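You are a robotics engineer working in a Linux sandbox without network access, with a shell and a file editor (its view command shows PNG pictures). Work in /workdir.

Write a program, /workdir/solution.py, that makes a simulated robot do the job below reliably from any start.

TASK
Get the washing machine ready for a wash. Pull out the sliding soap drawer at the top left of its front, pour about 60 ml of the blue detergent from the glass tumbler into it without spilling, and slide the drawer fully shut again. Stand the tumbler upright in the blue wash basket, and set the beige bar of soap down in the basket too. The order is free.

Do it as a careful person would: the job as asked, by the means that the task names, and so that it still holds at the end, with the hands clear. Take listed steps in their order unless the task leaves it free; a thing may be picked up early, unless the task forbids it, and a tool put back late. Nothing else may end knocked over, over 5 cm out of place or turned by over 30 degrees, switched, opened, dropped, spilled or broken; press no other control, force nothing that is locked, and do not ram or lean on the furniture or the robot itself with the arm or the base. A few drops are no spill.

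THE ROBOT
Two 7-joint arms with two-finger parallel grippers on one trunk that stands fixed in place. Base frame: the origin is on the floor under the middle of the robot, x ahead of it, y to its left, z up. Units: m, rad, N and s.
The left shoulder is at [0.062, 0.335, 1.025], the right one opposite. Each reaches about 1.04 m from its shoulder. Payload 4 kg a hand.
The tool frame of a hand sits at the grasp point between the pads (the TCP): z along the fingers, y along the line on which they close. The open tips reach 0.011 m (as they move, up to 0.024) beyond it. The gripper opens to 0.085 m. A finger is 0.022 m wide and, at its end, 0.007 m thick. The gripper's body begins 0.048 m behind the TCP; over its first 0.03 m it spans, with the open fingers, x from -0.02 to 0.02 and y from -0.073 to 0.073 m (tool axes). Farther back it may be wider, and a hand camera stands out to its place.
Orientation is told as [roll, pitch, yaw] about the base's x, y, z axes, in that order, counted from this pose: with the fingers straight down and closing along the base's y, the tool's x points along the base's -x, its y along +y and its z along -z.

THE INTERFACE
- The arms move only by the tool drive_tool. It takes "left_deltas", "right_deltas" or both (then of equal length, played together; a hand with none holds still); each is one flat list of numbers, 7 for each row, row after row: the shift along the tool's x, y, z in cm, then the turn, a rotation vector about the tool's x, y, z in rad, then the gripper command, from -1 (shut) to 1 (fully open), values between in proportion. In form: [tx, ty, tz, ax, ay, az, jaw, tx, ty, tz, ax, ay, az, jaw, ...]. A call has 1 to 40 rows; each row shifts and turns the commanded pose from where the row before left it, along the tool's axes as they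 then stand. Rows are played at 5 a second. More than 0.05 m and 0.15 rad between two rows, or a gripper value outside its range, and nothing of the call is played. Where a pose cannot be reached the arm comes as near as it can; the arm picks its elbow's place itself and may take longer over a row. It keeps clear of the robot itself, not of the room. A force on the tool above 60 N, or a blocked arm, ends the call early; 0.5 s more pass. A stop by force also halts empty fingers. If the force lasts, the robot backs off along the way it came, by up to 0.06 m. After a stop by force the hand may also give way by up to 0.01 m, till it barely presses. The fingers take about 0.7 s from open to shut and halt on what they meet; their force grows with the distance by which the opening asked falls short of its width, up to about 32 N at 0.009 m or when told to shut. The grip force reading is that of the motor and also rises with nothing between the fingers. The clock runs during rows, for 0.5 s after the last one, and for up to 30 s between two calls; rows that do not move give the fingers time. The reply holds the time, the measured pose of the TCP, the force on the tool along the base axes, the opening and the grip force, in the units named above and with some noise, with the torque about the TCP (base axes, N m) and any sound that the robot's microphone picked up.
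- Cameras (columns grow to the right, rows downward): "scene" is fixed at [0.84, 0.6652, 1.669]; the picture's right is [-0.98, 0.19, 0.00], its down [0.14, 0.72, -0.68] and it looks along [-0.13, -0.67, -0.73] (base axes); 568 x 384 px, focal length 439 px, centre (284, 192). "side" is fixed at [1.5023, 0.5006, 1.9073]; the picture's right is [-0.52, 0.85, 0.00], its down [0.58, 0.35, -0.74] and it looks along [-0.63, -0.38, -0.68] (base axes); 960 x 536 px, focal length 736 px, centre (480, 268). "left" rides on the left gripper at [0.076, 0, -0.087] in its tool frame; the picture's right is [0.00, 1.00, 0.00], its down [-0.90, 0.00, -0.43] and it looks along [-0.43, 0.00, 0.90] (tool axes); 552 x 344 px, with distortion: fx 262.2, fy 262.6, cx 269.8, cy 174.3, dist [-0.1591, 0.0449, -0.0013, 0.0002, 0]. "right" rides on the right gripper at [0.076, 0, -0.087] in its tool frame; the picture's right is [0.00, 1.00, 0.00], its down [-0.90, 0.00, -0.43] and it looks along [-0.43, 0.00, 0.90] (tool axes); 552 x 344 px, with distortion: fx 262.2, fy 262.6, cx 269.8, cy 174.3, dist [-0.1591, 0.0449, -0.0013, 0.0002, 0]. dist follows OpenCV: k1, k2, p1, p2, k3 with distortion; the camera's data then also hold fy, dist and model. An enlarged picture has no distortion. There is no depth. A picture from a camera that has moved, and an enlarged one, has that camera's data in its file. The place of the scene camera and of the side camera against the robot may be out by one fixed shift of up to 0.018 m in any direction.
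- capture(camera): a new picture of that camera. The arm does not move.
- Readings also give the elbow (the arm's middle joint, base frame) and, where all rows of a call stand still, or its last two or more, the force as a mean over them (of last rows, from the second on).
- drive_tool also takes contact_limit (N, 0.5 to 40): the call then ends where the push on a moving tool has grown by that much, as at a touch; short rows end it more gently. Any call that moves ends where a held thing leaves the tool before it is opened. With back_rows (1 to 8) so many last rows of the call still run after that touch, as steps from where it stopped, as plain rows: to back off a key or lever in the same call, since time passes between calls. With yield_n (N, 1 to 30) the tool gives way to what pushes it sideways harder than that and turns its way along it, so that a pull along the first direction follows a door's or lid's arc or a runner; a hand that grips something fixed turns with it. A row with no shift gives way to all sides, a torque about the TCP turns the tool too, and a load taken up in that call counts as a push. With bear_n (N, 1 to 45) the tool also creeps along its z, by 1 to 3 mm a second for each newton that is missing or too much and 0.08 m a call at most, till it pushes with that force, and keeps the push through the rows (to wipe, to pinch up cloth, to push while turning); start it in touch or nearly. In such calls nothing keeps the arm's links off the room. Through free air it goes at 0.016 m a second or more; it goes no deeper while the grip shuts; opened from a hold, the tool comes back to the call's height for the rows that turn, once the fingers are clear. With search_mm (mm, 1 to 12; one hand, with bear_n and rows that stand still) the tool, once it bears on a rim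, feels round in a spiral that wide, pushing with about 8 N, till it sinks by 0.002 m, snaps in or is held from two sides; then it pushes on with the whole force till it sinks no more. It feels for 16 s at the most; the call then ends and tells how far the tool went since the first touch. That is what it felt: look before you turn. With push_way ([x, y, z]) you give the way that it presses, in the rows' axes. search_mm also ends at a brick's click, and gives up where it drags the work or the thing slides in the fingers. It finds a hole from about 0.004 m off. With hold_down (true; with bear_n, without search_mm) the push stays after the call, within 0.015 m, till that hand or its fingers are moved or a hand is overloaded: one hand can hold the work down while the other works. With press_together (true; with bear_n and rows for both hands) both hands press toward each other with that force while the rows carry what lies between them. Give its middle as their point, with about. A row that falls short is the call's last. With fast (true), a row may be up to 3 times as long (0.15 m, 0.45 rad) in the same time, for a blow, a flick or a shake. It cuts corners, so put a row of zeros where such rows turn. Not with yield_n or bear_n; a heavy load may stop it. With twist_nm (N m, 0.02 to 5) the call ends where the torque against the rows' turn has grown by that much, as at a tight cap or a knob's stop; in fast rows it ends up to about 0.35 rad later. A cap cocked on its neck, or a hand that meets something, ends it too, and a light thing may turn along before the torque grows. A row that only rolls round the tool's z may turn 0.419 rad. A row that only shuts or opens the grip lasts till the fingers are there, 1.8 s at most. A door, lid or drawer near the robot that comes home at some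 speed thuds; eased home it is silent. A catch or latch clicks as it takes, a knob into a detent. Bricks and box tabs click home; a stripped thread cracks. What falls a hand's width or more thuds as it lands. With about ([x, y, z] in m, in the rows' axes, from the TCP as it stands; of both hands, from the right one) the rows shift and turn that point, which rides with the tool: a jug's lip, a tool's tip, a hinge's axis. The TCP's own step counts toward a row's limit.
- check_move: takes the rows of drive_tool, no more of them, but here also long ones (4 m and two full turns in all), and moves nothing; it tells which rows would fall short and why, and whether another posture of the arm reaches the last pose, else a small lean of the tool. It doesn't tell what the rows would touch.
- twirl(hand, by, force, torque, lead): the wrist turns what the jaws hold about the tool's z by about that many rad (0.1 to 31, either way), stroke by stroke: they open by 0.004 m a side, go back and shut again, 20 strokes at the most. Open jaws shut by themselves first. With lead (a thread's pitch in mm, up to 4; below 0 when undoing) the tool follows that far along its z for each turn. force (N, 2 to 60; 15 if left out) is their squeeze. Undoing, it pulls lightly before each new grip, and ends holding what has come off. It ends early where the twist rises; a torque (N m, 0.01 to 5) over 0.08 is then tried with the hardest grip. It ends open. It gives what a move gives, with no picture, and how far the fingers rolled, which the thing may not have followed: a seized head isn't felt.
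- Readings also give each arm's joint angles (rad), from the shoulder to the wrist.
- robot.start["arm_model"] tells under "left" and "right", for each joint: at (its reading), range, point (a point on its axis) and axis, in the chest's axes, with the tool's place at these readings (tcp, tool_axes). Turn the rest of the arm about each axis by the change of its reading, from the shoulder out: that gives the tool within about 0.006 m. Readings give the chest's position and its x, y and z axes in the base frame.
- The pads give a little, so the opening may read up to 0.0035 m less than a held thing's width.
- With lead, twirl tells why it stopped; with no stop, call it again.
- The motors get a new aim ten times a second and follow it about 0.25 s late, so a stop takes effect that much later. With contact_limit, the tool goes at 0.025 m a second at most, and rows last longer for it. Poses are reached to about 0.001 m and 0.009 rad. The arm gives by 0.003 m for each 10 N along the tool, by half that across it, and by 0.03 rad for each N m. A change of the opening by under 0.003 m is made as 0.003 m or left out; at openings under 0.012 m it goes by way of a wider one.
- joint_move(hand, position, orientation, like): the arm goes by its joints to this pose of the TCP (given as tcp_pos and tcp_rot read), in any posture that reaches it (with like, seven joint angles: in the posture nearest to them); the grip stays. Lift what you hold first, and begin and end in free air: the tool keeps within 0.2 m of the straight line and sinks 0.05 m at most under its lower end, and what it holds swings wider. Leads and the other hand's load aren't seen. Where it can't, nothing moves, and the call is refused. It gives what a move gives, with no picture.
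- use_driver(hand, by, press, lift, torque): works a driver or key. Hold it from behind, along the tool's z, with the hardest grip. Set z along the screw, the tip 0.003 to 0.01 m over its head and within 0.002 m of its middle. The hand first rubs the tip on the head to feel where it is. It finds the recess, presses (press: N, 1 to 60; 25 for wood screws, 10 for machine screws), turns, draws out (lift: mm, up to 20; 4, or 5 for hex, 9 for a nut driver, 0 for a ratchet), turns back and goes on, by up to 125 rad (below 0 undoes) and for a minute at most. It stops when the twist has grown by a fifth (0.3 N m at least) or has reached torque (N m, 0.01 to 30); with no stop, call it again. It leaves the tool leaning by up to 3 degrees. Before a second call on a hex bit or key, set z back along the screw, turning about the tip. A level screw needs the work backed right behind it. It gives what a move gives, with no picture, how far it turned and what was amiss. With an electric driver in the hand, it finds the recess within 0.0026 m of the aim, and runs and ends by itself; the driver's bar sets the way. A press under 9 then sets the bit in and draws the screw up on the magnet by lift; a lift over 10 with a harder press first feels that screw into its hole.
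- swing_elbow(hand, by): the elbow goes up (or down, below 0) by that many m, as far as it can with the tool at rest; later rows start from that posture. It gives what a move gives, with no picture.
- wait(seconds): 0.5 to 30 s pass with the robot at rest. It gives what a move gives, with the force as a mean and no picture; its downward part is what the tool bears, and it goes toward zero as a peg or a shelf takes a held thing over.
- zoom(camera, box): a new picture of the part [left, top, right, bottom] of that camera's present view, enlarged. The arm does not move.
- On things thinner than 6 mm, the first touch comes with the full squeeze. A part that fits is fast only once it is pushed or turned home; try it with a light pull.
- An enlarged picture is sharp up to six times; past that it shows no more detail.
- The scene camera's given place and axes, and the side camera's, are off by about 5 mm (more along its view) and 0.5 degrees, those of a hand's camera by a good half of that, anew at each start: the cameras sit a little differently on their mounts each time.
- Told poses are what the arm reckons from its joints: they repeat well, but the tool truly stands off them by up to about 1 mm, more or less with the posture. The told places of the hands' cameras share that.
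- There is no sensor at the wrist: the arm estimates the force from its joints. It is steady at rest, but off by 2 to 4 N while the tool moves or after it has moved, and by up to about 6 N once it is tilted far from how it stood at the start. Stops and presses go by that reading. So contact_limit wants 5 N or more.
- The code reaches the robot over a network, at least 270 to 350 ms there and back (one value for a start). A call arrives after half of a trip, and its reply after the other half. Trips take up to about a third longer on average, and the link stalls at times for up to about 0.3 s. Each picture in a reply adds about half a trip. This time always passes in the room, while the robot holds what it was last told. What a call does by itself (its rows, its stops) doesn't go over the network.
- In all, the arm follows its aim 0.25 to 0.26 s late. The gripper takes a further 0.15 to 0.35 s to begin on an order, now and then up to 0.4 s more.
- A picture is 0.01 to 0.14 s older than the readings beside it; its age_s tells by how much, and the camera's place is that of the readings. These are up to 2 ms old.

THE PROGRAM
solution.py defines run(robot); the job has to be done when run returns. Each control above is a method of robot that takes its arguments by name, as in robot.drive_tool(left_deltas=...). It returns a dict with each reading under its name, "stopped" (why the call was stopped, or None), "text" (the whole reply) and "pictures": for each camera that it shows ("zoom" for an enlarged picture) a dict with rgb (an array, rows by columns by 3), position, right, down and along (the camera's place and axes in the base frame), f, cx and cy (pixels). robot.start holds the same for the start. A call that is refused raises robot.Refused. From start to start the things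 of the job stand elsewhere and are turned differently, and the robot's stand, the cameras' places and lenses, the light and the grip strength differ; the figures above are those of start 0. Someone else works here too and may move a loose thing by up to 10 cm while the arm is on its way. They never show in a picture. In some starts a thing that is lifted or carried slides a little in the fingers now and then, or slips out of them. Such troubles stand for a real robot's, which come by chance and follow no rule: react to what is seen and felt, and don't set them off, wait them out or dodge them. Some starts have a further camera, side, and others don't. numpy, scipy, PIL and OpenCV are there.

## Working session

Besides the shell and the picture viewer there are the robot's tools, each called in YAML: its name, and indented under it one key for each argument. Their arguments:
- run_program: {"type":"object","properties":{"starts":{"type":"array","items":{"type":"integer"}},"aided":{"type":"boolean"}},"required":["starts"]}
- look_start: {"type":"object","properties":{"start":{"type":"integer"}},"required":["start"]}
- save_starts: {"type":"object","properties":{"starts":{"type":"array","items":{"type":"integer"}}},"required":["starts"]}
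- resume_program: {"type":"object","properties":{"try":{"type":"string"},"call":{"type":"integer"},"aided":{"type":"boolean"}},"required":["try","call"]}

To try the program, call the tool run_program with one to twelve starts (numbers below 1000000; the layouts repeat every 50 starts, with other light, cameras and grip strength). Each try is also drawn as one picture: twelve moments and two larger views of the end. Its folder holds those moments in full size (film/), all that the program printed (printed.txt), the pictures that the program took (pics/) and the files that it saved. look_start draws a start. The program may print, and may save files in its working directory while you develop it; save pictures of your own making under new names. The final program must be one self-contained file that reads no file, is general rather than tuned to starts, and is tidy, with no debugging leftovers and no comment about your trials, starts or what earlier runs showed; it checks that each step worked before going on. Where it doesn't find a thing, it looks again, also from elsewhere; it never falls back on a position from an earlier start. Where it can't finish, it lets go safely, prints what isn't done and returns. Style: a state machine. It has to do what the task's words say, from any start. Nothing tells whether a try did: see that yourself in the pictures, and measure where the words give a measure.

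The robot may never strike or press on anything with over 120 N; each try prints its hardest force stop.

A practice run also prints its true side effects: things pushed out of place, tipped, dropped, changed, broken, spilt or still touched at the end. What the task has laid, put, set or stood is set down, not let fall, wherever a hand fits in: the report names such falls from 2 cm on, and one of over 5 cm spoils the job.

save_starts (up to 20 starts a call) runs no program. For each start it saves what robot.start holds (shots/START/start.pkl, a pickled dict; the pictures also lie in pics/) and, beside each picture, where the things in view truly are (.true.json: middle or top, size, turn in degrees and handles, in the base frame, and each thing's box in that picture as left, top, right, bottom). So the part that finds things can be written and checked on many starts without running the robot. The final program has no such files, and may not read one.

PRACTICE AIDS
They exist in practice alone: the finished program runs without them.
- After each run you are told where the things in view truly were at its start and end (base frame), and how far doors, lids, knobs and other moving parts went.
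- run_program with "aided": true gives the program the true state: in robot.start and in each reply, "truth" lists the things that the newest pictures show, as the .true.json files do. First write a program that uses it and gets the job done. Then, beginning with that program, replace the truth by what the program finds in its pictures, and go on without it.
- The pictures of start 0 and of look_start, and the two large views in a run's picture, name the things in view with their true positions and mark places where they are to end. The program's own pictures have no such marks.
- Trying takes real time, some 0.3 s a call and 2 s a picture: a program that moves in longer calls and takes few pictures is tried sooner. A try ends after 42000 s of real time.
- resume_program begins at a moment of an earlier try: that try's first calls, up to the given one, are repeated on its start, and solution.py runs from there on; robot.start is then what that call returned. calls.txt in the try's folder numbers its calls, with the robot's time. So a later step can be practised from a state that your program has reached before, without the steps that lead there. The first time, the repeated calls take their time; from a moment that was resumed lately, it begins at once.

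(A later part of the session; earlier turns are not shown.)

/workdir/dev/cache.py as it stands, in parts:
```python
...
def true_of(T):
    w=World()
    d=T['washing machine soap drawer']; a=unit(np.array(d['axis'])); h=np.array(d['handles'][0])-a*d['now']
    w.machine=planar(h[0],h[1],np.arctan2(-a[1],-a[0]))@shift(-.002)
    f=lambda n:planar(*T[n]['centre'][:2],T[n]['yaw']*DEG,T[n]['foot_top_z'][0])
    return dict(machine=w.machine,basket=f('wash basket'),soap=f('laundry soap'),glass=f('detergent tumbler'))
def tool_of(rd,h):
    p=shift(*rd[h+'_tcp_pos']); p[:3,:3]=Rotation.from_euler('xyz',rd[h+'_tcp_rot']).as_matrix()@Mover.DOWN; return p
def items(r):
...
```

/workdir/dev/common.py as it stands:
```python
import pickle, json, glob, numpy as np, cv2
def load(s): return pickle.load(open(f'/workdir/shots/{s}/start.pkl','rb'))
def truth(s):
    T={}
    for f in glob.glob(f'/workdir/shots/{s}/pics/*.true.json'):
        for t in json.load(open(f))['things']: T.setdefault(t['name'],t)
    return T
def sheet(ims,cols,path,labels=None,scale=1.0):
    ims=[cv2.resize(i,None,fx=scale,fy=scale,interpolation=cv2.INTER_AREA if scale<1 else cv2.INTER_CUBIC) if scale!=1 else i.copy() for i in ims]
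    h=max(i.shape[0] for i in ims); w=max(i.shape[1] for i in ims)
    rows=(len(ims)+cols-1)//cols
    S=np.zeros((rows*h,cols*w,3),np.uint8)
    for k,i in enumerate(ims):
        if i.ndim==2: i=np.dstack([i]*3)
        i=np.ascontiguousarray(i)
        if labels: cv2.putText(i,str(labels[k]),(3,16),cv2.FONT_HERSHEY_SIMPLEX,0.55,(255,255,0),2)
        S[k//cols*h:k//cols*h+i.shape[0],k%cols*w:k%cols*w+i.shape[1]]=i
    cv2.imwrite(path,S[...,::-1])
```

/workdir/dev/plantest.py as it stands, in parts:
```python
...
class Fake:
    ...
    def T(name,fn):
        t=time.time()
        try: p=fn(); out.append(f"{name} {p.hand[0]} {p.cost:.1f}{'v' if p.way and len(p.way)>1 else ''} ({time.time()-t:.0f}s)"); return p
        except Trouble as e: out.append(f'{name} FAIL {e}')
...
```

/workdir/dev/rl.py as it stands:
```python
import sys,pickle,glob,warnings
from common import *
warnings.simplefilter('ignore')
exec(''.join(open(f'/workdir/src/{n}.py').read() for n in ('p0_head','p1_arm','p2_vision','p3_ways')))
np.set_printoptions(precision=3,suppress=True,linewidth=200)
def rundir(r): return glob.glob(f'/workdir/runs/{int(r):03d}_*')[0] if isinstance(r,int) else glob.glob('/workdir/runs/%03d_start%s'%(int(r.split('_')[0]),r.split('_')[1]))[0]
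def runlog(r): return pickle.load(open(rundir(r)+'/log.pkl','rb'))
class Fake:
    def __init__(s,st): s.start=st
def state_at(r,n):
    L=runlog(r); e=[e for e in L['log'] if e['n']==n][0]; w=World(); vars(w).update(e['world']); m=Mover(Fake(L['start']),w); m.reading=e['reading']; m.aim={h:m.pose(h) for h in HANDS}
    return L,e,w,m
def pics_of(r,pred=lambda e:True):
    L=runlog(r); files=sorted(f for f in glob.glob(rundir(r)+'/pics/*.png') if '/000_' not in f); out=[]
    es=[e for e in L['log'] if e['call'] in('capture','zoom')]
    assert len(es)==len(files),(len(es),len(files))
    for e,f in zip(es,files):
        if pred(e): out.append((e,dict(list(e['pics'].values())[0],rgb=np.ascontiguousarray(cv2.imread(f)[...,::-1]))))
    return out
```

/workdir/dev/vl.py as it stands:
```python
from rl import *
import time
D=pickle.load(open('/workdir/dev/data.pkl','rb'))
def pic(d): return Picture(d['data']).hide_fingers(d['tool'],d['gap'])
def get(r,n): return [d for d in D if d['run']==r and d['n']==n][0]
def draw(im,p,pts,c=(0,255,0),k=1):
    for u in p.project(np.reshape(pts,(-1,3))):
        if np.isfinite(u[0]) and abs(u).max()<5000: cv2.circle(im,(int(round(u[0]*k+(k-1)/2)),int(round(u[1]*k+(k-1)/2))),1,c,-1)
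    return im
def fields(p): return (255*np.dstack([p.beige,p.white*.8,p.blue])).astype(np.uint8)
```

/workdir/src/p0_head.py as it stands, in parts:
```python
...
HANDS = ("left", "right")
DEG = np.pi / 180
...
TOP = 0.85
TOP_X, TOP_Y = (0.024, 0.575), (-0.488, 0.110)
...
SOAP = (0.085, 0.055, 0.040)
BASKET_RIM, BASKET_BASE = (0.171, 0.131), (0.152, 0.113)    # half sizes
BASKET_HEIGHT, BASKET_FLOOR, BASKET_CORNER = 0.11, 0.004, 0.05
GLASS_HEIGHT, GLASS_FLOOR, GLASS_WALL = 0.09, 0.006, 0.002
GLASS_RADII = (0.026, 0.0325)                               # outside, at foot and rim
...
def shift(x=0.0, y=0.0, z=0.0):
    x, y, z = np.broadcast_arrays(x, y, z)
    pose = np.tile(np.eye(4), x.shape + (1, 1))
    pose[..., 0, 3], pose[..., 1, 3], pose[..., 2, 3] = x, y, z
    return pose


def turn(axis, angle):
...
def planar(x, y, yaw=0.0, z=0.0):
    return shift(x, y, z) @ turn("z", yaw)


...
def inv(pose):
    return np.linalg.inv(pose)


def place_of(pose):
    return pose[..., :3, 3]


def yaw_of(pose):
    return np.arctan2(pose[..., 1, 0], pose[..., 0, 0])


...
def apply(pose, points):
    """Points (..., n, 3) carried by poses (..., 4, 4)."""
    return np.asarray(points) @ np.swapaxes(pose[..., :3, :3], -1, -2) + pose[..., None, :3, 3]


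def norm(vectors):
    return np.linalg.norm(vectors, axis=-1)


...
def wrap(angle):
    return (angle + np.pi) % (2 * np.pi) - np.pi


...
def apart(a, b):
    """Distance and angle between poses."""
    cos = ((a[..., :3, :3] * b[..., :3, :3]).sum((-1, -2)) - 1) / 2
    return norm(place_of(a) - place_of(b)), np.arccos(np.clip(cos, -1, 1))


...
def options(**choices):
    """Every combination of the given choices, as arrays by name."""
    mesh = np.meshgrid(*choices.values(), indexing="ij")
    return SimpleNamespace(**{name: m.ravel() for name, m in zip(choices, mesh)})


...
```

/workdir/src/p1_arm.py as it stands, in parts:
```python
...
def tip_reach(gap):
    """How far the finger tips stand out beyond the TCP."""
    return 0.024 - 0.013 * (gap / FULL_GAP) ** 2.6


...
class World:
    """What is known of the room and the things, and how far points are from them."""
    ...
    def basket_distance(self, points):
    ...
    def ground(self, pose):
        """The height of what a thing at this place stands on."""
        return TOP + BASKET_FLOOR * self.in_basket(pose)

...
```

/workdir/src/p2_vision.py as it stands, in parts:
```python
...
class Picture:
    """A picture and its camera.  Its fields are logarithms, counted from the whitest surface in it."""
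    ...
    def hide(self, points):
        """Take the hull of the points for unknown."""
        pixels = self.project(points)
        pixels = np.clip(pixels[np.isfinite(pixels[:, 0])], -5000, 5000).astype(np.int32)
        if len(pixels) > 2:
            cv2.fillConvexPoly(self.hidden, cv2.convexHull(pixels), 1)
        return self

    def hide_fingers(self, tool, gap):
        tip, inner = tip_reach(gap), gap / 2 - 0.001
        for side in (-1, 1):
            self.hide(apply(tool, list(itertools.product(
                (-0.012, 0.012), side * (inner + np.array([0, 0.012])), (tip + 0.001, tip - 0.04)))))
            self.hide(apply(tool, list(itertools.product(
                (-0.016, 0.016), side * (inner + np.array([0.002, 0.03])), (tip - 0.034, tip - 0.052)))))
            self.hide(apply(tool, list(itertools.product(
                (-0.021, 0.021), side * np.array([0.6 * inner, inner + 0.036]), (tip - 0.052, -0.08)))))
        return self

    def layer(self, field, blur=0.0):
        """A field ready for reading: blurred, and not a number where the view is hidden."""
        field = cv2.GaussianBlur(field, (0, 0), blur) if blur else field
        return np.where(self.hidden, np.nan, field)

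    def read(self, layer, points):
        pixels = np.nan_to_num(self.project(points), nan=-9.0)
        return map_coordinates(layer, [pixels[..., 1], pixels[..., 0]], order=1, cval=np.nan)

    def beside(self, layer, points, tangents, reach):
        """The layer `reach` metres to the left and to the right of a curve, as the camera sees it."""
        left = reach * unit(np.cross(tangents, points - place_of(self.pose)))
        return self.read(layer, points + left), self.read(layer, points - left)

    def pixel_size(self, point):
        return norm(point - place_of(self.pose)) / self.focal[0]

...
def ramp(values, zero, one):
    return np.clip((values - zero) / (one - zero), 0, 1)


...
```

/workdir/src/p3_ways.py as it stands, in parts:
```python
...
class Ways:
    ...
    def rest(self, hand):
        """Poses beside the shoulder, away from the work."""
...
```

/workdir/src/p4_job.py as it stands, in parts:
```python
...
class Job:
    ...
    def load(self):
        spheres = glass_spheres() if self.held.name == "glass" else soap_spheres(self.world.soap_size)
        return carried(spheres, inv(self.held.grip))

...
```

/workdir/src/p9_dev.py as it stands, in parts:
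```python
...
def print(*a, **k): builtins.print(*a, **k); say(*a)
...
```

View /workdir/dev/a.png

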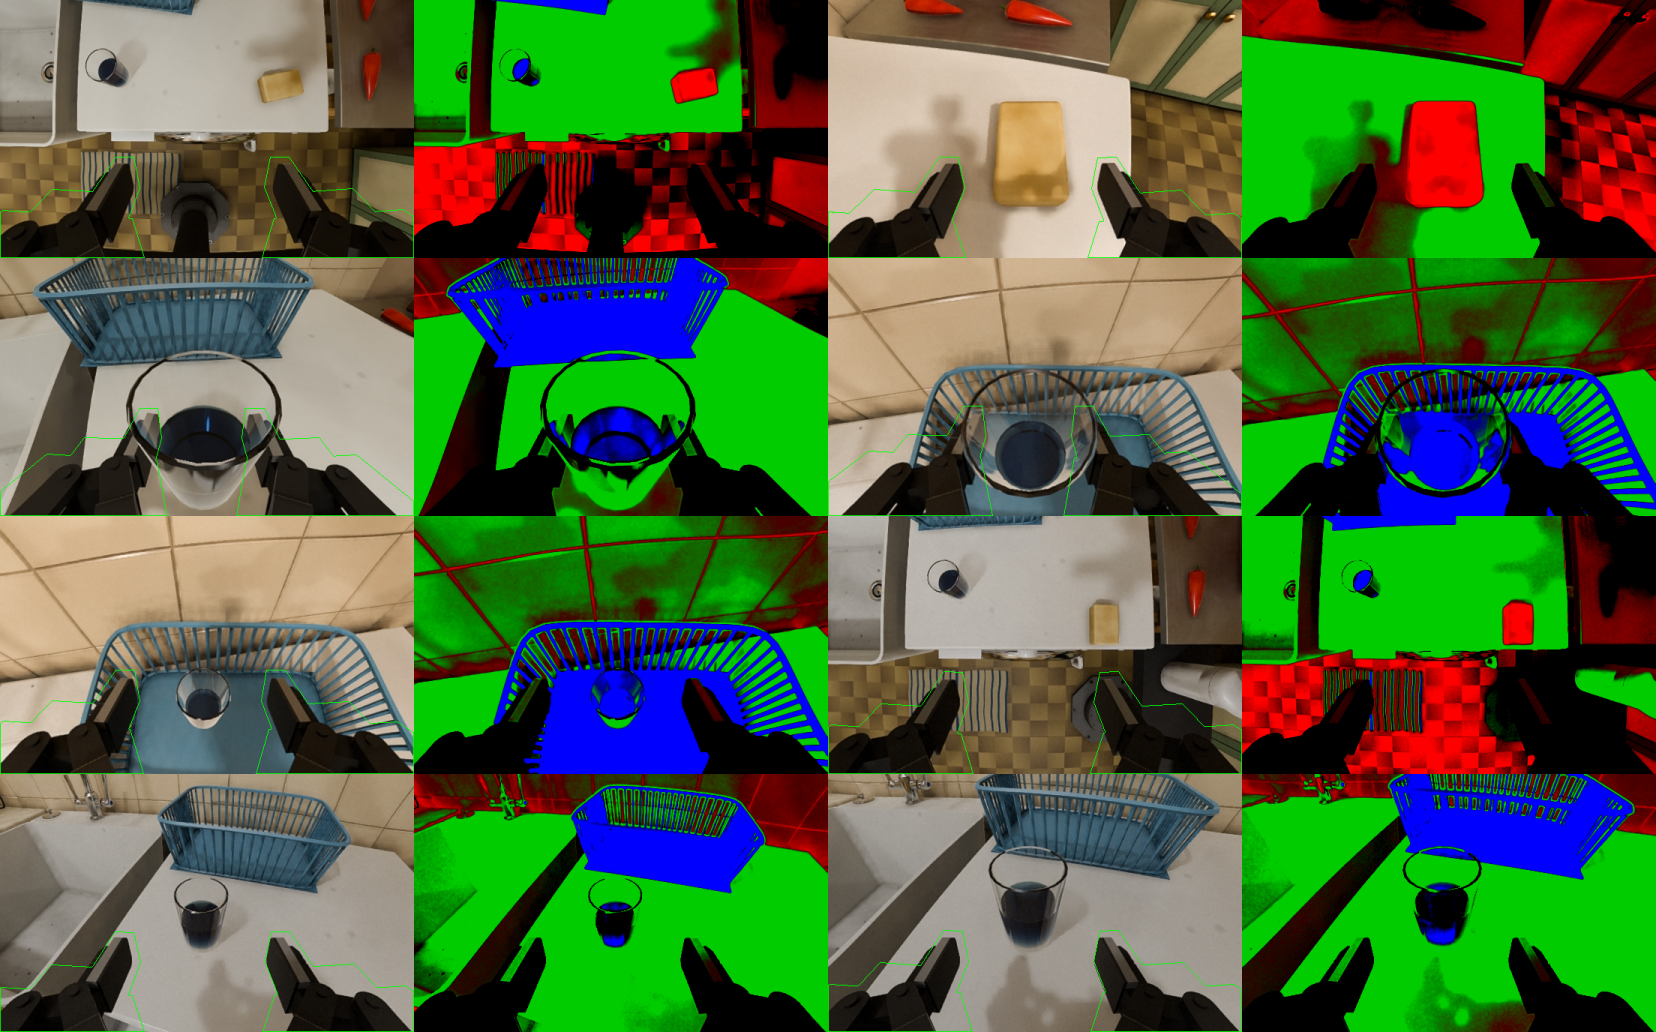

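```bash
cd /workdir/dev; python - <<'EOF'
f='/workdir/src/p2_vision.py'; s=open(f).read()
a=s.index('    def hide_fingers'); b=s.index('    def layer')
s=s[:a]+'''    def hide_fingers(self, tool, gap):
        tip, inner = tip_reach(gap), gap / 2 - 0.001
        parts = [(0.012, (inner, inner + 0.012), (tip - 0.04, tip + 0.001)),
                 (0.015, (inner + 0.002, inner + 0.024), (tip - 0.052, tip - 0.036)),
                 (0.019, (0.7 * inner, inner + 0.028), (-0.08, tip - 0.055))]
        for side, (x, y, z) in itertools.product((-1, 1), parts):
            self.hide(apply(tool, list(itertools.product((-x, x), side * np.array(y), z))))
        return self

'''+s[b:]
s+='''

def known_mean(values, weights=1.0, least=0.0):
    """Mean over the last axis of the values that are known; those lacking from a share `least` count as zero."""
    weights = np.broadcast_to(weights, values.shape)
    known = np.maximum((weights * np.isfinite(values)).sum(-1), least * weights.sum(-1))
    return np.nansum(weights * values, -1) / np.maximum(known, 1e-9)


def climb(score, pose, x=0.0, y=0.0, z=0.0, pitch=0.0, yaw=0.0, halvings=3):
    """The best pose near a first one, by ever smaller steps in its own frame; and its score."""
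    steps = dict(x=x, y=y, z=z, pitch=pitch, yaw=yaw)
    o = options(**{name: (0.0, -step, step) if step else (0.0,) for name, step in steps.items()})
    for size in 0.5 ** np.arange(halvings + 1):
        moves = shift(size * o.x, size * o.y, size * o.z) @ turn("y", size * o.pitch) @ turn("z", size * o.yaw)
        for _ in range(10):
            scores = score(pose @ moves)
            pose = pose @ moves[scores.argmax()]
            if not scores.argmax():
                break
    return pose, scores.max()


def best_apart(poses, scores, count, distance, angle=np.inf):
    """The best few poses that are not near each other."""
    scores, picks = np.array(scores), []
    while len(picks) < count and len(scores) and scores.max() > -np.inf:
        picks.append(poses[scores.argmax()])
        far, turned = apart(poses, picks[-1])
        scores[(far < distance) & (turned < angle)] = -np.inf
    return picks


def in_batches(score, poses):
    return np.concatenate([np.zeros(0)] + [score(poses[i:i + 2000]) for i in range(0, len(poses), 2000)])


def line(a, b, count):
    """Points along a straight edge, and their tangents."""
    return np.linspace(a, b, count), np.tile(np.subtract(b, a), (count, 1))


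def circle(radius, z, count=48):
    angle = np.arange(count) * 2 * np.pi / count
    ring = np.column_stack([np.cos(angle), np.sin(angle), np.zeros(count)])
    return radius * ring + (0, 0, z), np.cross((0, 0, 1), ring)


def joined(*curves):
    return tuple(np.concatenate(part) for part in zip(*curves))


def sides(picture, layer, poses, curve, reach):
    """The layer to the left and to the right of a curve (points, tangents) on a thing at these poses."""
    tangents = curve[1] @ np.swapaxes(poses[..., :3, :3], -1, -2)
    return picture.beside(layer, apply(poses, curve[0]), tangents, reach)


def on_the_top(world, step, margin):
    """Level poses all over the machine's top, at the height of what a thing there stands on."""
    o = options(x=np.arange(TOP_X[0] + margin, TOP_X[1] - margin, step),
                y=np.arange(TOP_Y[0] + margin, TOP_Y[1] - margin, step))
    spots = place_of(world.machine @ shift(o.x, o.y, TOP))
    inside = world.basket is not None and world.basket_distance(spots)[1] < 0
    return shift(spots[:, 0], spots[:, 1], TOP + BASKET_FLOOR * inside)


def facing_as(before, pose):
    """Of the two ways round of a symmetric thing, the one nearer to how it stood before."""
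    turned = before is not None and abs(wrap(yaw_of(pose) - yaw_of(before))) > np.pi / 2
    return pose @ turn("z", np.pi * turned)


# ---- the machine

def top_edges():
    """The top's edges, each with the top on its left: right, back, left, front."""
    (front, back), (right, left) = TOP_X, TOP_Y
    return [line((front + 0.02, right, TOP), (back - 0.02, right, TOP), 24),
            line((back, right + 0.02, TOP), (back, left - 0.02, TOP), 24),
            line((back - 0.02, left, TOP), (front + 0.02, left, TOP), 24),
            line((front, left - 0.02, TOP), (front, right + 0.02, TOP), 24)]


def find_machine_roughly(pictures):
    """The machine as a white top with the basket on it, a wall behind it and something darker on its right."""
    middle = np.array([np.mean(TOP_X), np.mean(TOP_Y), 0])
    plain = options(x=np.linspace(TOP_X[0] + 0.025, TOP_X[1] - 0.025, 6), y=np.linspace(TOP_Y[0] + 0.025, TOP_Y[1] - 0.025, 6))
    plain = np.column_stack([plain.x, plain.y, np.full(len(plain.x), TOP)]) - middle
    right, back, _, _ = top_edges()
    edges = joined(right, back)
    edges = edges[0][::2] - middle, edges[1][::2]

    def scorer(reach):
        layers = []
        for picture in pictures:
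            blur = 0.4 * reach / picture.pixel_size(place_of(picture.pose) * (1, 1, 0) + (0.3, 0, TOP))
            layers.append((picture, picture.layer(np.maximum(picture.white, picture.blue), blur),
                           picture.layer(picture.white + 0.5 * picture.blue, blur)))

        def score(poses):
            inner = np.concatenate([p.read(top, apply(poses, plain)) for p, top, _ in layers], 1)
            step = np.concatenate([np.subtract(*sides(p, white, poses, edges, reach)) for p, _, white in layers], 1)
            return np.nansum(inner - 0.85, 1) / len(plain) * 2 + np.nansum(step - 0.1, 1) / len(edges[0])
        return score

    o = options(x=np.arange(-0.3, 1.3, 0.04), y=np.arange(-1.1, 1.1, 0.04))
    spots = shift(o.x, o.y)
    blue = np.nanmax([np.zeros(len(spots))] + [p.read(p.layer(p.blue, 0.035 / p.pixel_size(np.array([0.7, 0, TOP]))), place_of(spots) + (0, 0, TOP + 0.04)) for p in pictures], 0)
    if blue.max() < 0.4:
        return None
    spots = spots[norm(place_of(spots) - place_of(spots[blue > 0.8 * blue.max()]).mean(0)) < 0.36]
    poses = (spots[:, None] @ turn("z", np.arange(0, 360, 7.5) * DEG)).reshape(-1, 4, 4)
    poses = poses[(place_of(inv(poses))[:, 0] < -middle[0])]
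    coarse, fine = scorer(0.04), scorer(0.025)
    fits = [climb(fine, pose, 0.02, 0.02, yaw=3 * DEG) for pose in best_apart(poses, in_batches(coarse, poses), 5, 0.1, 20 * DEG)]
    fits.sort(key=lambda fit: -fit[1])
    DEBUG.append([f[1] for f in fits])
    return fits[0][0] @ shift(*-middle)
DEBUG=[]
'''
open(f,'w').write(s)
EOF
cat > v1.py <<'EOF'
from rl import *
import time
from cache import true_of,tool_of
only=sys.argv[1]
for s in range(int(sys.argv[2]),int(sys.argv[3])):
    S=load(s); T=true_of(truth(s)); t=time.time()
    ps=[Picture(d).hide_fingers(tool_of(S,k),.085) if k in HANDS else Picture(d) for k,d in S['pictures'].items() if only=='all' or k in only]
    m=find_machine_roughly(ps)
    if m is None: print(s,None); continue
    e=inv(T['machine'])@m; print(s,len(ps),(place_of(e)[:2]*1000).round(),round(yaw_of(e)/DEG,1),np.round(DEBUG[-1][:3],2),round(time.time()-t,1))
EOF
export OMP_NUM_THREADS=1; python v1.py scene 0 25 > p1.txt 2>&1 & python v1.py scene 25 50 > p2.txt 2>&1; wait; paste p1.txt p2.txt
```

```text
0 1 [3. 6.] 0.8 [0.74 0.74 0.74] 0.1	25 1 [ 5. 14.] -0.8 [0.67 0.42 0.29] 0.1
1 1 [-19.  10.] 0.8 [0.37 0.31 0.28] 0.1	26 1 [ 106. -466.] 91.9 [0.72 0.69 0.41] 0.1
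2 1 [-5.  7.] -0.0 [0.65 0.64 0.45] 0.1	27 1 [2. 5.] -1.5 [0.63 0.58 0.54] 0.1
3 1 [  4. -21.] 1.5 [0.54 0.51 0.34] 0.1	28 1 [-7.  5.] 0.4 [0.43 0.24 0.24] 0.2
4 1 [ 11. -28.] 1.5 [0.69 0.37 0.36] 0.1	29 1 [  84. -451.] 90.0 [0.65 0.61 0.52] 0.2
5 1 [452.  49.] -90.4 [0.35 0.35 0.3 ] 0.1	30 1 [  -1. -150.] -2.6 [0.31 0.28 0.26] 0.1
6 1 [ 8. 23.] -1.5 [0.63 0.6  0.41] 0.1	31 1 [ 112. -464.] 90.8 [0.58 0.48 0.36] 0.1
7 1 [-36.  16.] -0.4 [0.65 0.65 0.65] 0.1	32 1 [  83. -453.] 90.7 [0.9  0.73 0.73] 0.1
8 1 [  89. -471.] 90.0 [0.74 0.62 0.52] 0.1	33 1 [504.  66.] -89.2 [0.76 0.71 0.71] 0.1
9 1 [ 111. -476.] 90.0 [0.69 0.53 0.5 ] 0.1	34 1 [ 100. -472.] 90.0 [0.65 0.65 0.46] 0.1
10 1 [  63. -448.] 89.2 [0.8  0.69 0.49] 0.1	35 1 [  74. -464.] 88.9 [0.74 0.74 0.59] 0.1
11 1 [-8.  7.] 1.1 [0.51 0.35 0.34] 0.1	36 1 [-13.  -0.] -0.0 [0.58 0.56 0.47] 0.1
12 1 [  72. -438.] 88.9 [0.8  0.65 0.57] 0.1	37 1 [  63. -441.] 89.2 [0.72 0.55 0.46] 0.1
13 1 [  88. -456.] 90.7 [0.74 0.67 0.51] 0.1	38 1 [ 113. -457.] 91.5 [0.91 0.86 0.52] 0.1
14 1 [12.  6.] -0.4 [0.54 0.27 0.22] 0.1	39 1 [5. 4.] 0.7 [0.86 0.39 0.34] 0.1
15 1 [-26.  41.] 6.0 [0.55 0.37 0.25] 0.1	40 1 [8. 3.] -1.1 [0.84 0.78 0.42] 0.1
16 1 [-15.  15.] 1.1 [0.66 0.66 0.55] 0.1	41 1 [-8. -0.] 0.4 [0.57 0.49 0.44] 0.1
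17 1 [ 103. -469.] 90.4 [0.71 0.52 0.47] 0.1	42 1 [  68. -469.] 88.9 [0.7  0.59 0.47] 0.1
18 1 [  3. -29.] 1.1 [0.64 0.64 0.21] 0.1	43 1 [-23. -10.] 0.4 [0.48 0.48 0.38] 0.1
19 1 [-17.  -5.] -0.8 [0.72 0.72 0.54] 0.1	44 1 [-12.  -5.] 0.4 [0.73 0.64 0.54] 0.1
20 1 [ 126. -463.] 91.5 [0.78 0.62 0.53] 0.1	45 1 [ 111. -475.] 90.4 [0.78 0.61 0.61] 0.1
21 1 [410.  93.] -87.7 [0.46 0.32 0.28] 0.1	46 1 [  88. -443.] 89.6 [0.82 0.67 0.6 ] 0.1
22 1 [-20.  -8.] -0.0 [0.69 0.56 0.44] 0.1	47 1 [-12. -13.] -0.4 [0.47 0.47 0.33] 0.1
23 1 [8. 5.] -0.4 [0.58 0.57 0.54] 0.1	48 1 [ -6. -40.] 1.9 [0.53 0.28 0.28] 0.1
24 1 [-1. -1.] 1.1 [0.66 0.47 0.43] 0.2	49 1 [  67. -470.] 89.6 [0.78 0.61 0.58] 0.1
```

```bash
cd /workdir/dev; python - <<'EOF'
f='/workdir/src/p2_vision.py'; s=open(f).read()
a=s.index('def find_machine_roughly')
s=s[:a]+'''def lattice(xs, ys, zs):
    return np.array(list(itertools.product(xs, ys, zs)))


def find_machine_roughly(pictures):
    """The machine as a white top with the basket on it, between the white sink, the tiled wall and a dark table."""
    middle = np.array([np.mean(TOP_X), np.mean(TOP_Y), 0])
    depth, width = np.linspace(*np.add(TOP_X, (0.025, -0.025)), 6), np.linspace(*np.add(TOP_Y, (0.025, -0.025)), 6)
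    parts = [(lattice(depth, width, [TOP]), lambda p: 2 * np.maximum(p.white, p.blue) - 1.6),
             (lattice(depth[1:5], (0.25, 0.35), [TOP]), lambda p: p.white - 0.5),
             (lattice([0.6], width, (1.0, 1.1)), lambda p: ramp(p.light, -1.1, -0.6) * ramp(p.warm, 0.05, 0.15) - 0.5),
             (lattice(depth[1:5], (-0.56, -0.64), [TOP]), lambda p: ramp(p.light, -0.4, -0.9) - 0.5)]
    points, tangents = joined(*top_edges()[:2])
    edges = points[::2] - middle, tangents[::2]

    def scorer(reach):
        blurs = [0.4 * reach / p.pixel_size(np.array([0.6, 0, TOP])) for p in pictures]
        areas = [(p, p.layer(look(p), blur), area - middle) for p, blur in zip(pictures, blurs) for area, look in parts]
        whites = [(p, p.layer(p.white + 0.5 * p.blue, blur)) for p, blur in zip(pictures, blurs)]
        return lambda poses: (
            sum(known_mean(p.read(layer, apply(poses, area)), least=1) for p, layer, area in areas)
            + sum(known_mean(np.subtract(*sides(p, layer, poses, edges, reach)) - 0.1, least=1) for p, layer in whites))

    spots = lattice(np.arange(-0.3, 1.3, 0.04), np.arange(-1.1, 1.1, 0.04), [TOP + 0.04])
    blue = sum(np.nan_to_num(p.read(p.layer(p.blue, 0.035 * p.focal[0]), spots)) for p in pictures)
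    if blue.max() < 0.4:
        return None
    spots = spots[norm(spots - spots[blue.argmax()]) < 0.42]
    poses = planar(spots[:, :1], spots[:, 1:2], np.arange(0, 360, 7.5) * DEG).reshape(-1, 4, 4)
    poses = poses[place_of(inv(poses))[:, 0] < -middle[0]]
    firsts = best_apart(poses, in_batches(scorer(0.04), poses), 8, 0.1, 20 * DEG)
    fine = scorer(0.025)
    fits = [climb(fine, first, 0.02, 0.02, yaw=3 * DEG) for first in firsts]
    pose, score = max(fits, key=lambda fit: fit[1])
    DEBUG.append([score] + [max([0] + [f[1] for f in fits if apart(f[0], pose)[0] > 0.08 or apart(f[0], pose)[1] > 0.3])])
    return pose @ shift(*-middle) if score > 0.8 else None
DEBUG=[]
'''
open(f,'w').write(s)
EOF
export OMP_NUM_THREADS=1; python v1.py scene 0 50 > p1.txt 2>&1 & python v1.py all 0 50 > p2.txt 2>&1; wait; paste p1.txt p2.txt
```

```text
0 1 [10.  5.] -0.4 [2.32 1.27] 0.3	0 4 [12. 18.] -2.3 [4.41 1.89] 1.0
1 1 [-17.   6.] 1.5 [1.82 1.77] 0.2	1 4 [-6.  7.] 1.1 [4.86 3.86] 0.9
2 1 [-11.   1.] 0.4 [1.75 1.35] 0.2	2 4 [-15.   4.] -0.8 [4.75 3.21] 0.9
3 1 [  7. -34.] 1.5 [1.88 1.38] 0.2	3 4 [-0. 10.] -1.9 [4.58 0.  ] 1.0
4 1 [  7. -41.] 2.3 [2.04 1.33] 0.2	4 4 [8. 6.] -0.4 [4.91 0.  ] 0.9
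5 None	5 4 [-7. 12.] 0.0 [3.44 2.4 ] 0.9
6 1 [ 4. -2.] 1.1 [1.54 1.11] 0.2	6 4 [-0. 13.] -2.2 [4.95 2.33] 0.9
7 1 [-36.  16.] -0.4 [2.23 1.24] 0.3	7 4 [-16.   7.] 0.4 [4.88 2.75] 0.9
8 1 [  4. -14.] -0.8 [2.16 1.41] 0.2	8 4 [1. 7.] -1.5 [3.14 1.63] 0.8
9 1 [21. -8.] -2.6 [2.19 1.5 ] 0.2	9 4 [ 8. 11.] -3.4 [4.39 2.57] 0.9
10 1 [-16.  24.] -0.4 [2.33 0.  ] 0.2	10 4 [-5.  7.] -0.8 [5.04 2.28] 0.8
11 1 [-11.  13.] 0.4 [2.25 1.86] 0.2	11 4 [-9. 15.] -1.5 [5.31 2.6 ] 0.9
12 1 [ 5. 30.] -1.5 [2.27 1.64] 0.2	12 4 [ 5. 14.] -1.9 [5.23 2.87] 0.9
13 1 [-17.  -7.] -0.4 [1.98 1.32] 0.2	13 4 [-7.  6.] -1.1 [4.11 3.01] 0.8
14 1 [-4.  4.] 0.4 [1.37 0.85] 0.2	14 4 [6. 7.] -0.4 [3.61 2.21] 0.9
15 1 [-28.  36.] 6.7 [1.52 1.18] 0.2	15 4 [-18.  21.] -0.7 [4.32 2.47] 0.9
16 1 [-16.  17.] 1.1 [2.24 1.27] 0.2	16 4 [-15.  13.] -0.0 [5.11 3.2 ] 0.9
17 1 [  1. -17.] 0.4 [1.88 1.5 ] 0.2	17 4 [ 2. 16.] -2.6 [4.93 2.65] 0.9
18 1 [ -9. -49.] 3.7 [1.72 1.02] 0.2	18 4 [5. 2.] -0.0 [4.8 0. ] 1.0
19 1 [-17.  -5.] -0.7 [2.27 0.  ] 0.2	19 4 [-11.  -7.] -0.4 [4.9 0. ] 1.0
20 1 [ 24. -13.] 1.1 [1.56 1.49] 0.2	20 4 [14. 15.] -3.7 [4.1  2.69] 0.9
21 1 [20. 15.] -2.6 [1.19 0.89] 0.2	21 4 [8. 9.] -1.1 [3.74 2.73] 0.9
22 1 [-29. -16.] 0.8 [1.76 1.15] 0.2	22 4 [-11.   6.] -1.9 [4.97 3.46] 0.9
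23 1 [18. 11.] -3.0 [1.5  1.28] 0.2	23 4 [ 5. 17.] -2.3 [3.2  1.75] 0.8
24 1 [7. 7.] -0.4 [1.71 1.53] 0.2	24 4 [3. 6.] -0.7 [4.58 2.94] 0.8
25 1 [ 8. 16.] -1.5 [1.77 1.04] 0.2	25 4 [-5. 11.] -1.1 [4.97 2.08] 0.9
26 1 [-4. 13.] -0.0 [2.27 1.52] 0.2	26 4 [-6.  8.] -1.1 [4.65 2.3 ] 1.0
27 1 [3. 7.] -1.9 [2.32 1.78] 0.2	27 4 [ 7. 23.] -3.8 [5.48 4.62] 1.0
28 1 [-23.  -9.] 1.9 [1.54 1.18] 0.3	28 4 [-8.  8.] -1.9 [4.87 2.58] 1.0
29 1 [-6. 19.] -0.8 [2.19 1.52] 0.2	29 4 [-9. 11.] -1.5 [4.24 2.81] 1.0
30 1 [40. 40.] -7.9 [0.82 0.69] 0.2	30 4 [ 3. 14.] -3.0 [3.21 2.43] 1.0
31 1 [ 10. -10.] 0.4 [2.06 1.77] 0.2	31 4 [ 4. 12.] -3.0 [5.45 2.76] 0.9
32 1 [-13.   8.] -0.4 [2.19 1.72] 0.2	32 4 [-13.  10.] -0.7 [5.39 2.69] 1.0
33 1 [  5. -13.] 0.4 [2.  1.3] 0.2	33 4 [1. 0.] -0.7 [4.35 2.72] 1.0
34 1 [10. -7.] -0.8 [2.14 1.84] 0.2	34 4 [16. 13.] -3.8 [5.   3.72] 1.0
35 1 [ -7. -12.] -0.7 [2.38 1.83] 0.2	35 4 [-9.  6.] -1.1 [5.25 2.61] 1.0
36 1 [-8.  2.] -0.8 [2.08 1.33] 0.3	36 4 [-12.  10.] -1.9 [4.32 2.24] 1.0
37 1 [-10.  28.] -3.0 [2.05 1.36] 0.2	37 4 [-22.  19.] -0.0 [4.19 2.22] 1.0
38 1 [10. 26.] -0.7 [1.78 1.38] 0.2	38 4 [25. 13.] -4.1 [4.62 3.32] 1.0
39 1 [ 0. -1.] 1.1 [1.93 1.18] 0.2	39 4 [2. 9.] -0.8 [5.21 2.  ] 1.1
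40 1 [-4. -7.] -0.4 [2.34 0.  ] 0.2	40 4 [-21.   6.] -0.4 [5.92 4.88] 1.1
41 1 [-4. 15.] -3.4 [2.17 1.7 ] 0.2	41 4 [-8. -6.] 1.5 [5.39 2.9 ] 1.1
42 1 [ -2. -17.] -2.2 [2.11 1.42] 0.2	42 4 [-15.   5.] -1.5 [5.01 3.91] 1.0
43 1 [-36. -21.] 0.7 [1.73 1.02] 0.2	43 4 [-14.  -2.] -0.0 [3.04 1.98] 1.1
44 1 [-14.  -9.] 0.7 [2.05 1.78] 0.2	44 4 [0. 8.] -2.6 [3.38 3.37] 1.1
45 1 [20.  4.] -4.1 [2.1  1.51] 0.2	45 4 [16. 17.] -4.1 [4.  2.4] 1.1
46 1 [-7. 20.] -1.1 [1.95 1.43] 0.2	46 4 [-8. 20.] -1.5 [4.22 2.76] 1.1
47 1 [-13. -19.] -1.1 [1.61 1.15] 0.2	47 4 [-13.   4.] -1.1 [5.16 0.  ] 1.1
48 1 [ -3. -42.] 1.1 [2.04 1.18] 0.2	48 4 [ 15. -11.] 0.7 [4.41 0.  ] 1.1
49 1 [-12.   4.] -0.4 [2.15 1.68] 0.2	49 4 [3. 6.] -1.9 [4.62 2.51] 1.1
```

```bash
cd /workdir/dev; export OMP_NUM_THREADS=1; python v1.py scene,left,right 0 25 > p1.txt 2>&1 & python v1.py scene,left,right 25 50 > p2.txt 2>&1; wait; paste p1.txt p2.txt
```

```text
0 3 [11. 18.] -2.6 [3.37 1.32] 0.8	25 3 [ 5. 15.] -2.6 [2.69 1.27] 0.8
1 3 [-21.  -3.] 2.2 [2.8  2.51] 0.7	26 3 [-18.   9.] -1.1 [2.92 1.78] 0.7
2 3 [-12.   3.] -0.4 [2.94 2.26] 0.8	27 3 [ 5. 23.] -3.4 [3.25 2.72] 0.8
3 3 [-0. 10.] -1.9 [2.46 0.99] 0.7	28 3 [-20.   5.] 0.0 [2.54 1.4 ] 0.7
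4 3 [9. 6.] -0.4 [2.73 1.24] 0.7	29 3 [-10.  14.] -1.1 [3.43 2.9 ] 0.7
5 3 [-21. -60.] 12.0 [1.73 1.62] 0.6	30 3 [-12.   8.] -0.8 [2.06 1.68] 0.7
6 3 [ 1. 13.] -2.6 [2.7  1.29] 0.7	31 3 [-21.   4.] -1.1 [3.4  2.46] 0.7
7 3 [-16.   7.] 0.4 [3.03 1.37] 0.8	32 3 [-16.  12.] -0.8 [3.17 2.34] 0.7
8 3 [-6. 13.] -1.5 [2.84 0.  ] 0.7	33 3 [-2. -4.] -0.4 [3.49 1.89] 0.8
9 3 [ 9. 14.] -3.4 [2.82 2.22] 0.7	34 3 [-9.  9.] -2.3 [3.21 2.84] 0.7
10 3 [-12.   6.] -0.8 [3.47 2.34] 0.8	35 3 [-11.   5.] -1.5 [3.22 2.32] 0.7
11 3 [-11.  13.] -1.1 [3.11 2.68] 0.8	36 3 [-7. 11.] -1.9 [3.09 2.04] 0.7
12 3 [-3. 11.] -1.5 [3.1  1.27] 0.8	37 3 [-11.  18.] -2.6 [2.71 2.1 ] 0.7
13 3 [-12.   4.] -1.1 [2.81 1.28] 0.7	38 3 [ 6. 11.] -2.6 [2.37 1.65] 0.7
14 3 [ 7. -4.] -0.4 [1.5  1.24] 0.6	39 3 [2. 9.] -0.7 [2.83 1.16] 0.7
15 3 [-15.  22.] -0.7 [2.2  1.55] 0.7	40 3 [-21.   6.] -0.4 [3.69 2.9 ] 0.8
16 3 [-12.  18.] -1.9 [3.01 1.96] 0.7	41 3 [-19.   3.] -0.7 [3.64 2.38] 0.7
17 3 [ 3. 16.] -2.6 [2.75 2.16] 0.6	42 3 [-21.   1.] -1.1 [3.26 2.1 ] 0.7
18 3 [3. 1.] -0.0 [2.56 0.99] 0.7	43 3 [-38. -13.] 2.6 [2.79 2.07] 0.7
19 3 [-14.  -7.] -1.5 [3.06 1.5 ] 0.7	44 3 [-9. 12.] -1.9 [2.91 2.33] 0.7
20 3 [24. 14.] -4.1 [2.07 1.6 ] 0.6	45 3 [12. 12.] -3.8 [3.   2.34] 0.7
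21 3 [16. 17.] -3.0 [2.32 1.9 ] 0.7	46 3 [-19.  18.] -2.3 [2.47 1.44] 0.7
22 3 [-11.   9.] -2.2 [2.68 1.74] 0.7	47 3 [-11.   6.] -1.5 [2.88 1.4 ] 0.7
23 3 [ 8. 12.] -2.3 [2.17 1.65] 0.7	48 3 [-12.  12.] -2.6 [2.6  1.66] 0.8
24 3 [8. 9.] -1.1 [2.47 1.52] 0.6	49 3 [-6. 10.] -2.6 [3.11 1.58] 0.7
```

```bash
cd /workdir/dev; python - <<'EOF'
f='/workdir/src/p2_vision.py'; s=open(f).read()
s=s.replace("DEBUG=[]\n","")
s+='''

def find_machine(picture, rough):
    """The machine by the front and side edges of its top, seen from above."""
    right, _, left, front = top_edges()
    middle = shift(0.12, np.mean(TOP_Y))
    edges = [(points - place_of(middle), tangents) for points, tangents in (right, left, front)]

    def scorer(reach):
        layer = picture.layer(picture.white + np.maximum(picture.light, -1.2), 0.5 * reach / picture.pixel_size(place_of(rough) + (0, 0, TOP)))
        return lambda poses: np.array([known_mean(np.clip(np.subtract(*sides(picture, layer, poses, edge, reach)), -0.3, 1.2), least=0.3) for edge in edges])

    o = options(x=np.arange(-7, 8) * 0.012, y=np.arange(-7, 8) * 0.012, yaw=np.arange(-15, 16, 2.5) * DEG)
    poses = rough @ middle @ planar(o.x, o.y, o.yaw)
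    coarse = scorer(0.012)
    pose = poses[in_batches(lambda p: coarse(p).sum(0), poses).argmax()]
    for reach in (0.006, 0.0025):
        fine = scorer(reach)
        pose, _ = climb(lambda p: fine(p).sum(0), pose, reach, reach, yaw=3 * reach)
    DEBUG.append(scorer(0.006)(pose[None]).ravel())
    return pose @ inv(middle) if scorer(0.006)(pose[None]).min() > 0.35 else None


# ---- the basket

def rounded_rectangle(half, radius, z, count=64):
    """Points and tangents, evenly spread."""
    ring = circle(radius, z, 64)[0]
    points = ring + np.sign(ring + 1e-9) * (half[0] - radius, half[1] - radius, 0)
    run = np.r_[0, np.cumsum(norm(np.diff(points, axis=0, append=points[:1])))]
    at = np.arange(count) * run[-1] / count
    points = np.column_stack([np.interp(at, run[:-1], column, period=run[-1]) for column in points.T])
    return points, np.roll(points, -1, 0) - np.roll(points, 1, 0)


def find_basket(picture, world):
    """The basket by its blue rim and the blue plate of its floor."""
    rim = rounded_rectangle(np.subtract(BASKET_RIM, 0.004), BASKET_CORNER, BASKET_HEIGHT - 0.004)
    plate = rounded_rectangle(BASKET_BASE, 0.002, 0.002, 48)
    floor = lattice(np.linspace(-0.12, 0.12, 5), np.linspace(-0.08, 0.08, 4), [BASKET_FLOOR])

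    def scorer(reach):
        size = picture.pixel_size(place_of(world.machine @ shift(0.35, -0.2, TOP) if world.basket is None else world.basket))
        layer = picture.layer(picture.blue, 0.4 * reach / size)

        def score(poses):
            ridge = picture.read(layer, apply(poses, rim[0])) - np.minimum(*sides(picture, layer, poses, rim, reach + 0.004))
            step = np.subtract(*sides(picture, layer, poses, plate, reach))
            on = picture.read(layer, apply(poses, rim[0]))
            return (known_mean(ridge + on - 0.6, least=0.8) + known_mean(step, least=0.8)
                    + known_mean(picture.read(layer, apply(poses, floor)) - 0.8, least=0.8))
        return score

    spots = on_the_top(SimpleNamespace(machine=world.machine, basket=None), 0.02, 0.07)
    poses = (spots[:, None] @ turn("z", np.arange(0, 180, 9) * DEG)).reshape(-1, 4, 4)
    fits = best_apart(poses, in_batches(scorer(0.02), poses), 4, 0.04, 20 * DEG) + [world.basket] * (world.basket is not None)
    for reach in (0.01, 0.004):
        score = scorer(reach)
        fits = [climb(score, pose, reach, reach, yaw=6 * reach)[0] for pose in fits]
    scores = score(np.array(fits)); pose = fits[scores.argmax()]
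    on = picture.read(picture.layer(picture.blue), apply(pose, rim[0]))
    DEBUG.append(np.r_[scores.max(), np.isfinite(on).mean(), known_mean(on)])
    return facing_as(world.basket, pose)


# ---- the soap

def soap_score(picture, size, reach, blur):
    """A function that tells how well the soap's outline at given poses parts beige from the rest."""
    half, layer = np.array(size) / 2, picture.layer(picture.beige, blur)
    points, tangents, normals = [], [], []
    for axis, a, b in itertools.product(range(3), (-1, 1), (-1, 1)):
        one, other = a * np.eye(3)[axis - 1], b * np.eye(3)[axis - 2]
        count = int(size[axis] / 0.009)
        for along in np.linspace(0.008 - half[axis], half[axis] - 0.008, count):
            points.append((one + other) * (half - 0.001) + along * np.eye(3)[axis] + (0, 0, half[2]))
            tangents.append(np.cross(one, other))
            normals.append((one, other))
    points, tangents, normals = np.array(points), np.array(tangents), np.array(normals)
    core = lattice((-0.5, 0, 0.5), (-0.5, 0.5), (0.6, 1.4)) * half

    def score(poses):
        to_eye = place_of(inv(poses) @ picture.pose)[:, None] - points
        facing = np.einsum("pni,nki->pnk", to_eye, normals) > 0
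        outline = facing[..., 0] * 1.0 - facing[..., 1]
        step = outline * np.subtract(*sides(picture, layer, poses, (points, tangents), reach))
        return known_mean(step, np.abs(outline), 0.5) + known_mean(picture.read(layer, apply(poses, core)) - 1, least=0.5)
    return score


def find_soap(picture, world):
    """The soap's pose and its length, width and height as it lies."""
    spots = on_the_top(world, 0.01, 0.015)
    beige = picture.read(picture.layer(picture.beige, 2), place_of(spots) + (0, 0, 0.02))
    poses = (spots[beige > 0.6, None] @ turn("z", np.arange(0, 180, 15) * DEG)).reshape(-1, 4, 4)
    if not len(poses):
        return None, None
    pixel = picture.pixel_size(place_of(poses).mean(0))
    a, b, c = SOAP
    fits = []
    for size in ((a, b, c), (a, c, b), (b, c, a)):
        coarse = soap_score(picture, size, 0.008, 0.003 / pixel)
        fine = soap_score(picture, size, 0.003, 0.001 / pixel)
        for pose in best_apart(poses, in_batches(coarse, poses), 2, 0.02, 30 * DEG):
            pose, score = climb(fine, climb(coarse, pose, 0.005, 0.005, yaw=8 * DEG, halvings=1)[0], 0.002, 0.002, yaw=3 * DEG)
            fits.append((score + 0.05 * (size == world.soap_size), pose, size))
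    score, pose, size = max(fits, key=lambda fit: fit[0])
    DEBUG.append(np.array([max(f[0] for f in fits if f[2] == s) for s in ((a, b, c), (a, c, b), (b, c, a))]))
    return (facing_as(world.soap, pose), size) if score > 0.2 else (None, None)


# ---- the tumbler

def glass_outline():
    return np.concatenate([circle(radius, z, 24)[0] for radius, z in zip(GLASS_RADII, (0, GLASS_HEIGHT))])


def rim_score(picture, reach, blur):
    """A function that tells how plainly a thin dark ring lies where a rim at given poses would."""
    rim, layer = circle(GLASS_RADII[1] - GLASS_WALL / 2, 0.0, 56), picture.layer(picture.light, blur)

    def score(poses):
        dip = np.minimum(*sides(picture, layer, poses, rim, reach)) - picture.read(layer, apply(poses, rim[0]))
        return known_mean(np.tanh(dip / 0.5), least=0.6)
    return score


def find_glass(picture, world):
    """The upright tumbler by its rim over dark detergent."""
    spots = on_the_top(world, 0.0025, 0.02)
    dark = ramp(picture.light, -0.35, -0.8) * ramp(picture.warm, 0.2, 0.0)
    spots = spots[picture.read(picture.layer(dark, 1.5), place_of(spots) + (0, 0, 0.018)) > 0.5] @ shift(z=GLASS_HEIGHT)
    if not len(spots):
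        return None
    pixel = picture.pixel_size(place_of(spots).mean(0) if world.glass is None else place_of(world.glass) + (0, 0, GLASS_HEIGHT))
    coarse = rim_score(picture, max(0.0035, 2.5 * pixel), max(0.0008 / pixel, 0.6))
    fine = rim_score(picture, max(0.0022, 2 * pixel), max(0.0004 / pixel, 0.5))
    fits = [climb(fine, pose, 0.0015, 0.0015, 0.0015) for pose in best_apart(spots, in_batches(coarse, spots), 4, 0.006)]
    fits.sort(key=lambda f: -f[1])
    pose, score = fits[0]
    DEBUG.append(np.array([score, max([0] + [f[1] for f in fits if apart(f[0], pose)[0] > 0.008]), 1000 * (pose[2, 3] - GLASS_HEIGHT - world.ground(pose))]))
    return shift(*place_of(pose)[:2], world.ground(pose))
DEBUG=[]
'''
open(f,'w').write(s)
EOF
cat > v2.py <<'EOF'
from vl import *
what=sys.argv[1]; rng=np.random.default_rng(0); runs=sys.argv[2:]
def world(d,known=True):
    w=World(); T=d['true']; w.machine=T['machine']; w.basket=T['basket']
    if known: w.soap=T['soap']; w.glass=shift(*place_of(T['glass']))
    return w
N={'basket':'wash basket','soap':'laundry soap','glass':'detergent tumbler'}
if __name__=='__main__':
  for d in D:
    if d['call']=='zoom' or runs and d['run'] not in runs: continue
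    p=pic(d); T=d['true']; w=world(d); t=time.time(); DEBUG.clear()
    if what=='machine':
        if d['state']!='survey' and d['n']>9: continue
        m=find_machine(p,T['machine']@planar(*rng.uniform(-.04,.04,2),rng.uniform(-.1,.1)))
    elif what=='basket':
        w.basket=None; m=find_basket(p,w)
    elif what=='soap':
        if d['held'] and d['held']['name']=='soap': continue
        m=find_soap(p,w)[0]
    else:
        if d['held'] and d['held']['name']=='glass': continue
        m=find_glass(p,w)
    s=f"{d['run']} {d['n']} {d['state'][-9:]} {'+' if N.get(what) in d['seen'] else '-'} {DEBUG[-1].round(2) if DEBUG else ''}"
    if m is None: print(s,None); continue
    e=inv(T[what])@m; print(s,(place_of(e)[:2]*1000).round().astype(int),'' if what=='glass' else round(wrap(2*yaw_of(e))/2/DEG),round(time.time()-t,1))
EOF
export OMP_NUM_THREADS=1; python v2.py machine; python v2.py soap 11_2 12_7 12_48 12_1 | paste - - | column -t -s$'\t' | cut -c1-170
```

```text
11_2 8 survey - [1.03 1.2  0.83] [2 5] 0 0.1
12_1 7 survey - [1.19 0.54 0.84] [ 3 -7] 0 0.1
12_7 10 survey - [1.2  1.18 0.83] [-1  0] 0 0.1
12_31 5 survey - [1.2  0.58 0.85] [2 5] 0 0.1
12_48 8 survey - [1.2  1.07 0.79] [ 4 -5] 0 0.1
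13_1 7 survey - [1.18 0.54 0.83] [ 3 -7] 0 0.1
13_7 10 survey - [1.2  1.18 0.82] [-1  0] 0 0.1
13_31 5 survey - [1.07 1.2  0.83] [ 4 -1] 0 0.1
13_48 8 survey - [1.2 1.  0.8] [ 2 -5] 0 0.1
14_1 7 survey - [0.82 1.2  0.81] [3 0] 0 0.1
14_7 10 survey - [1.2  1.18 0.82] [-1  0] 0 0.1
14_48 8 survey - [1.2  1.07 0.79] [ 3 -5] 0 0.1bash: column: command not found
```

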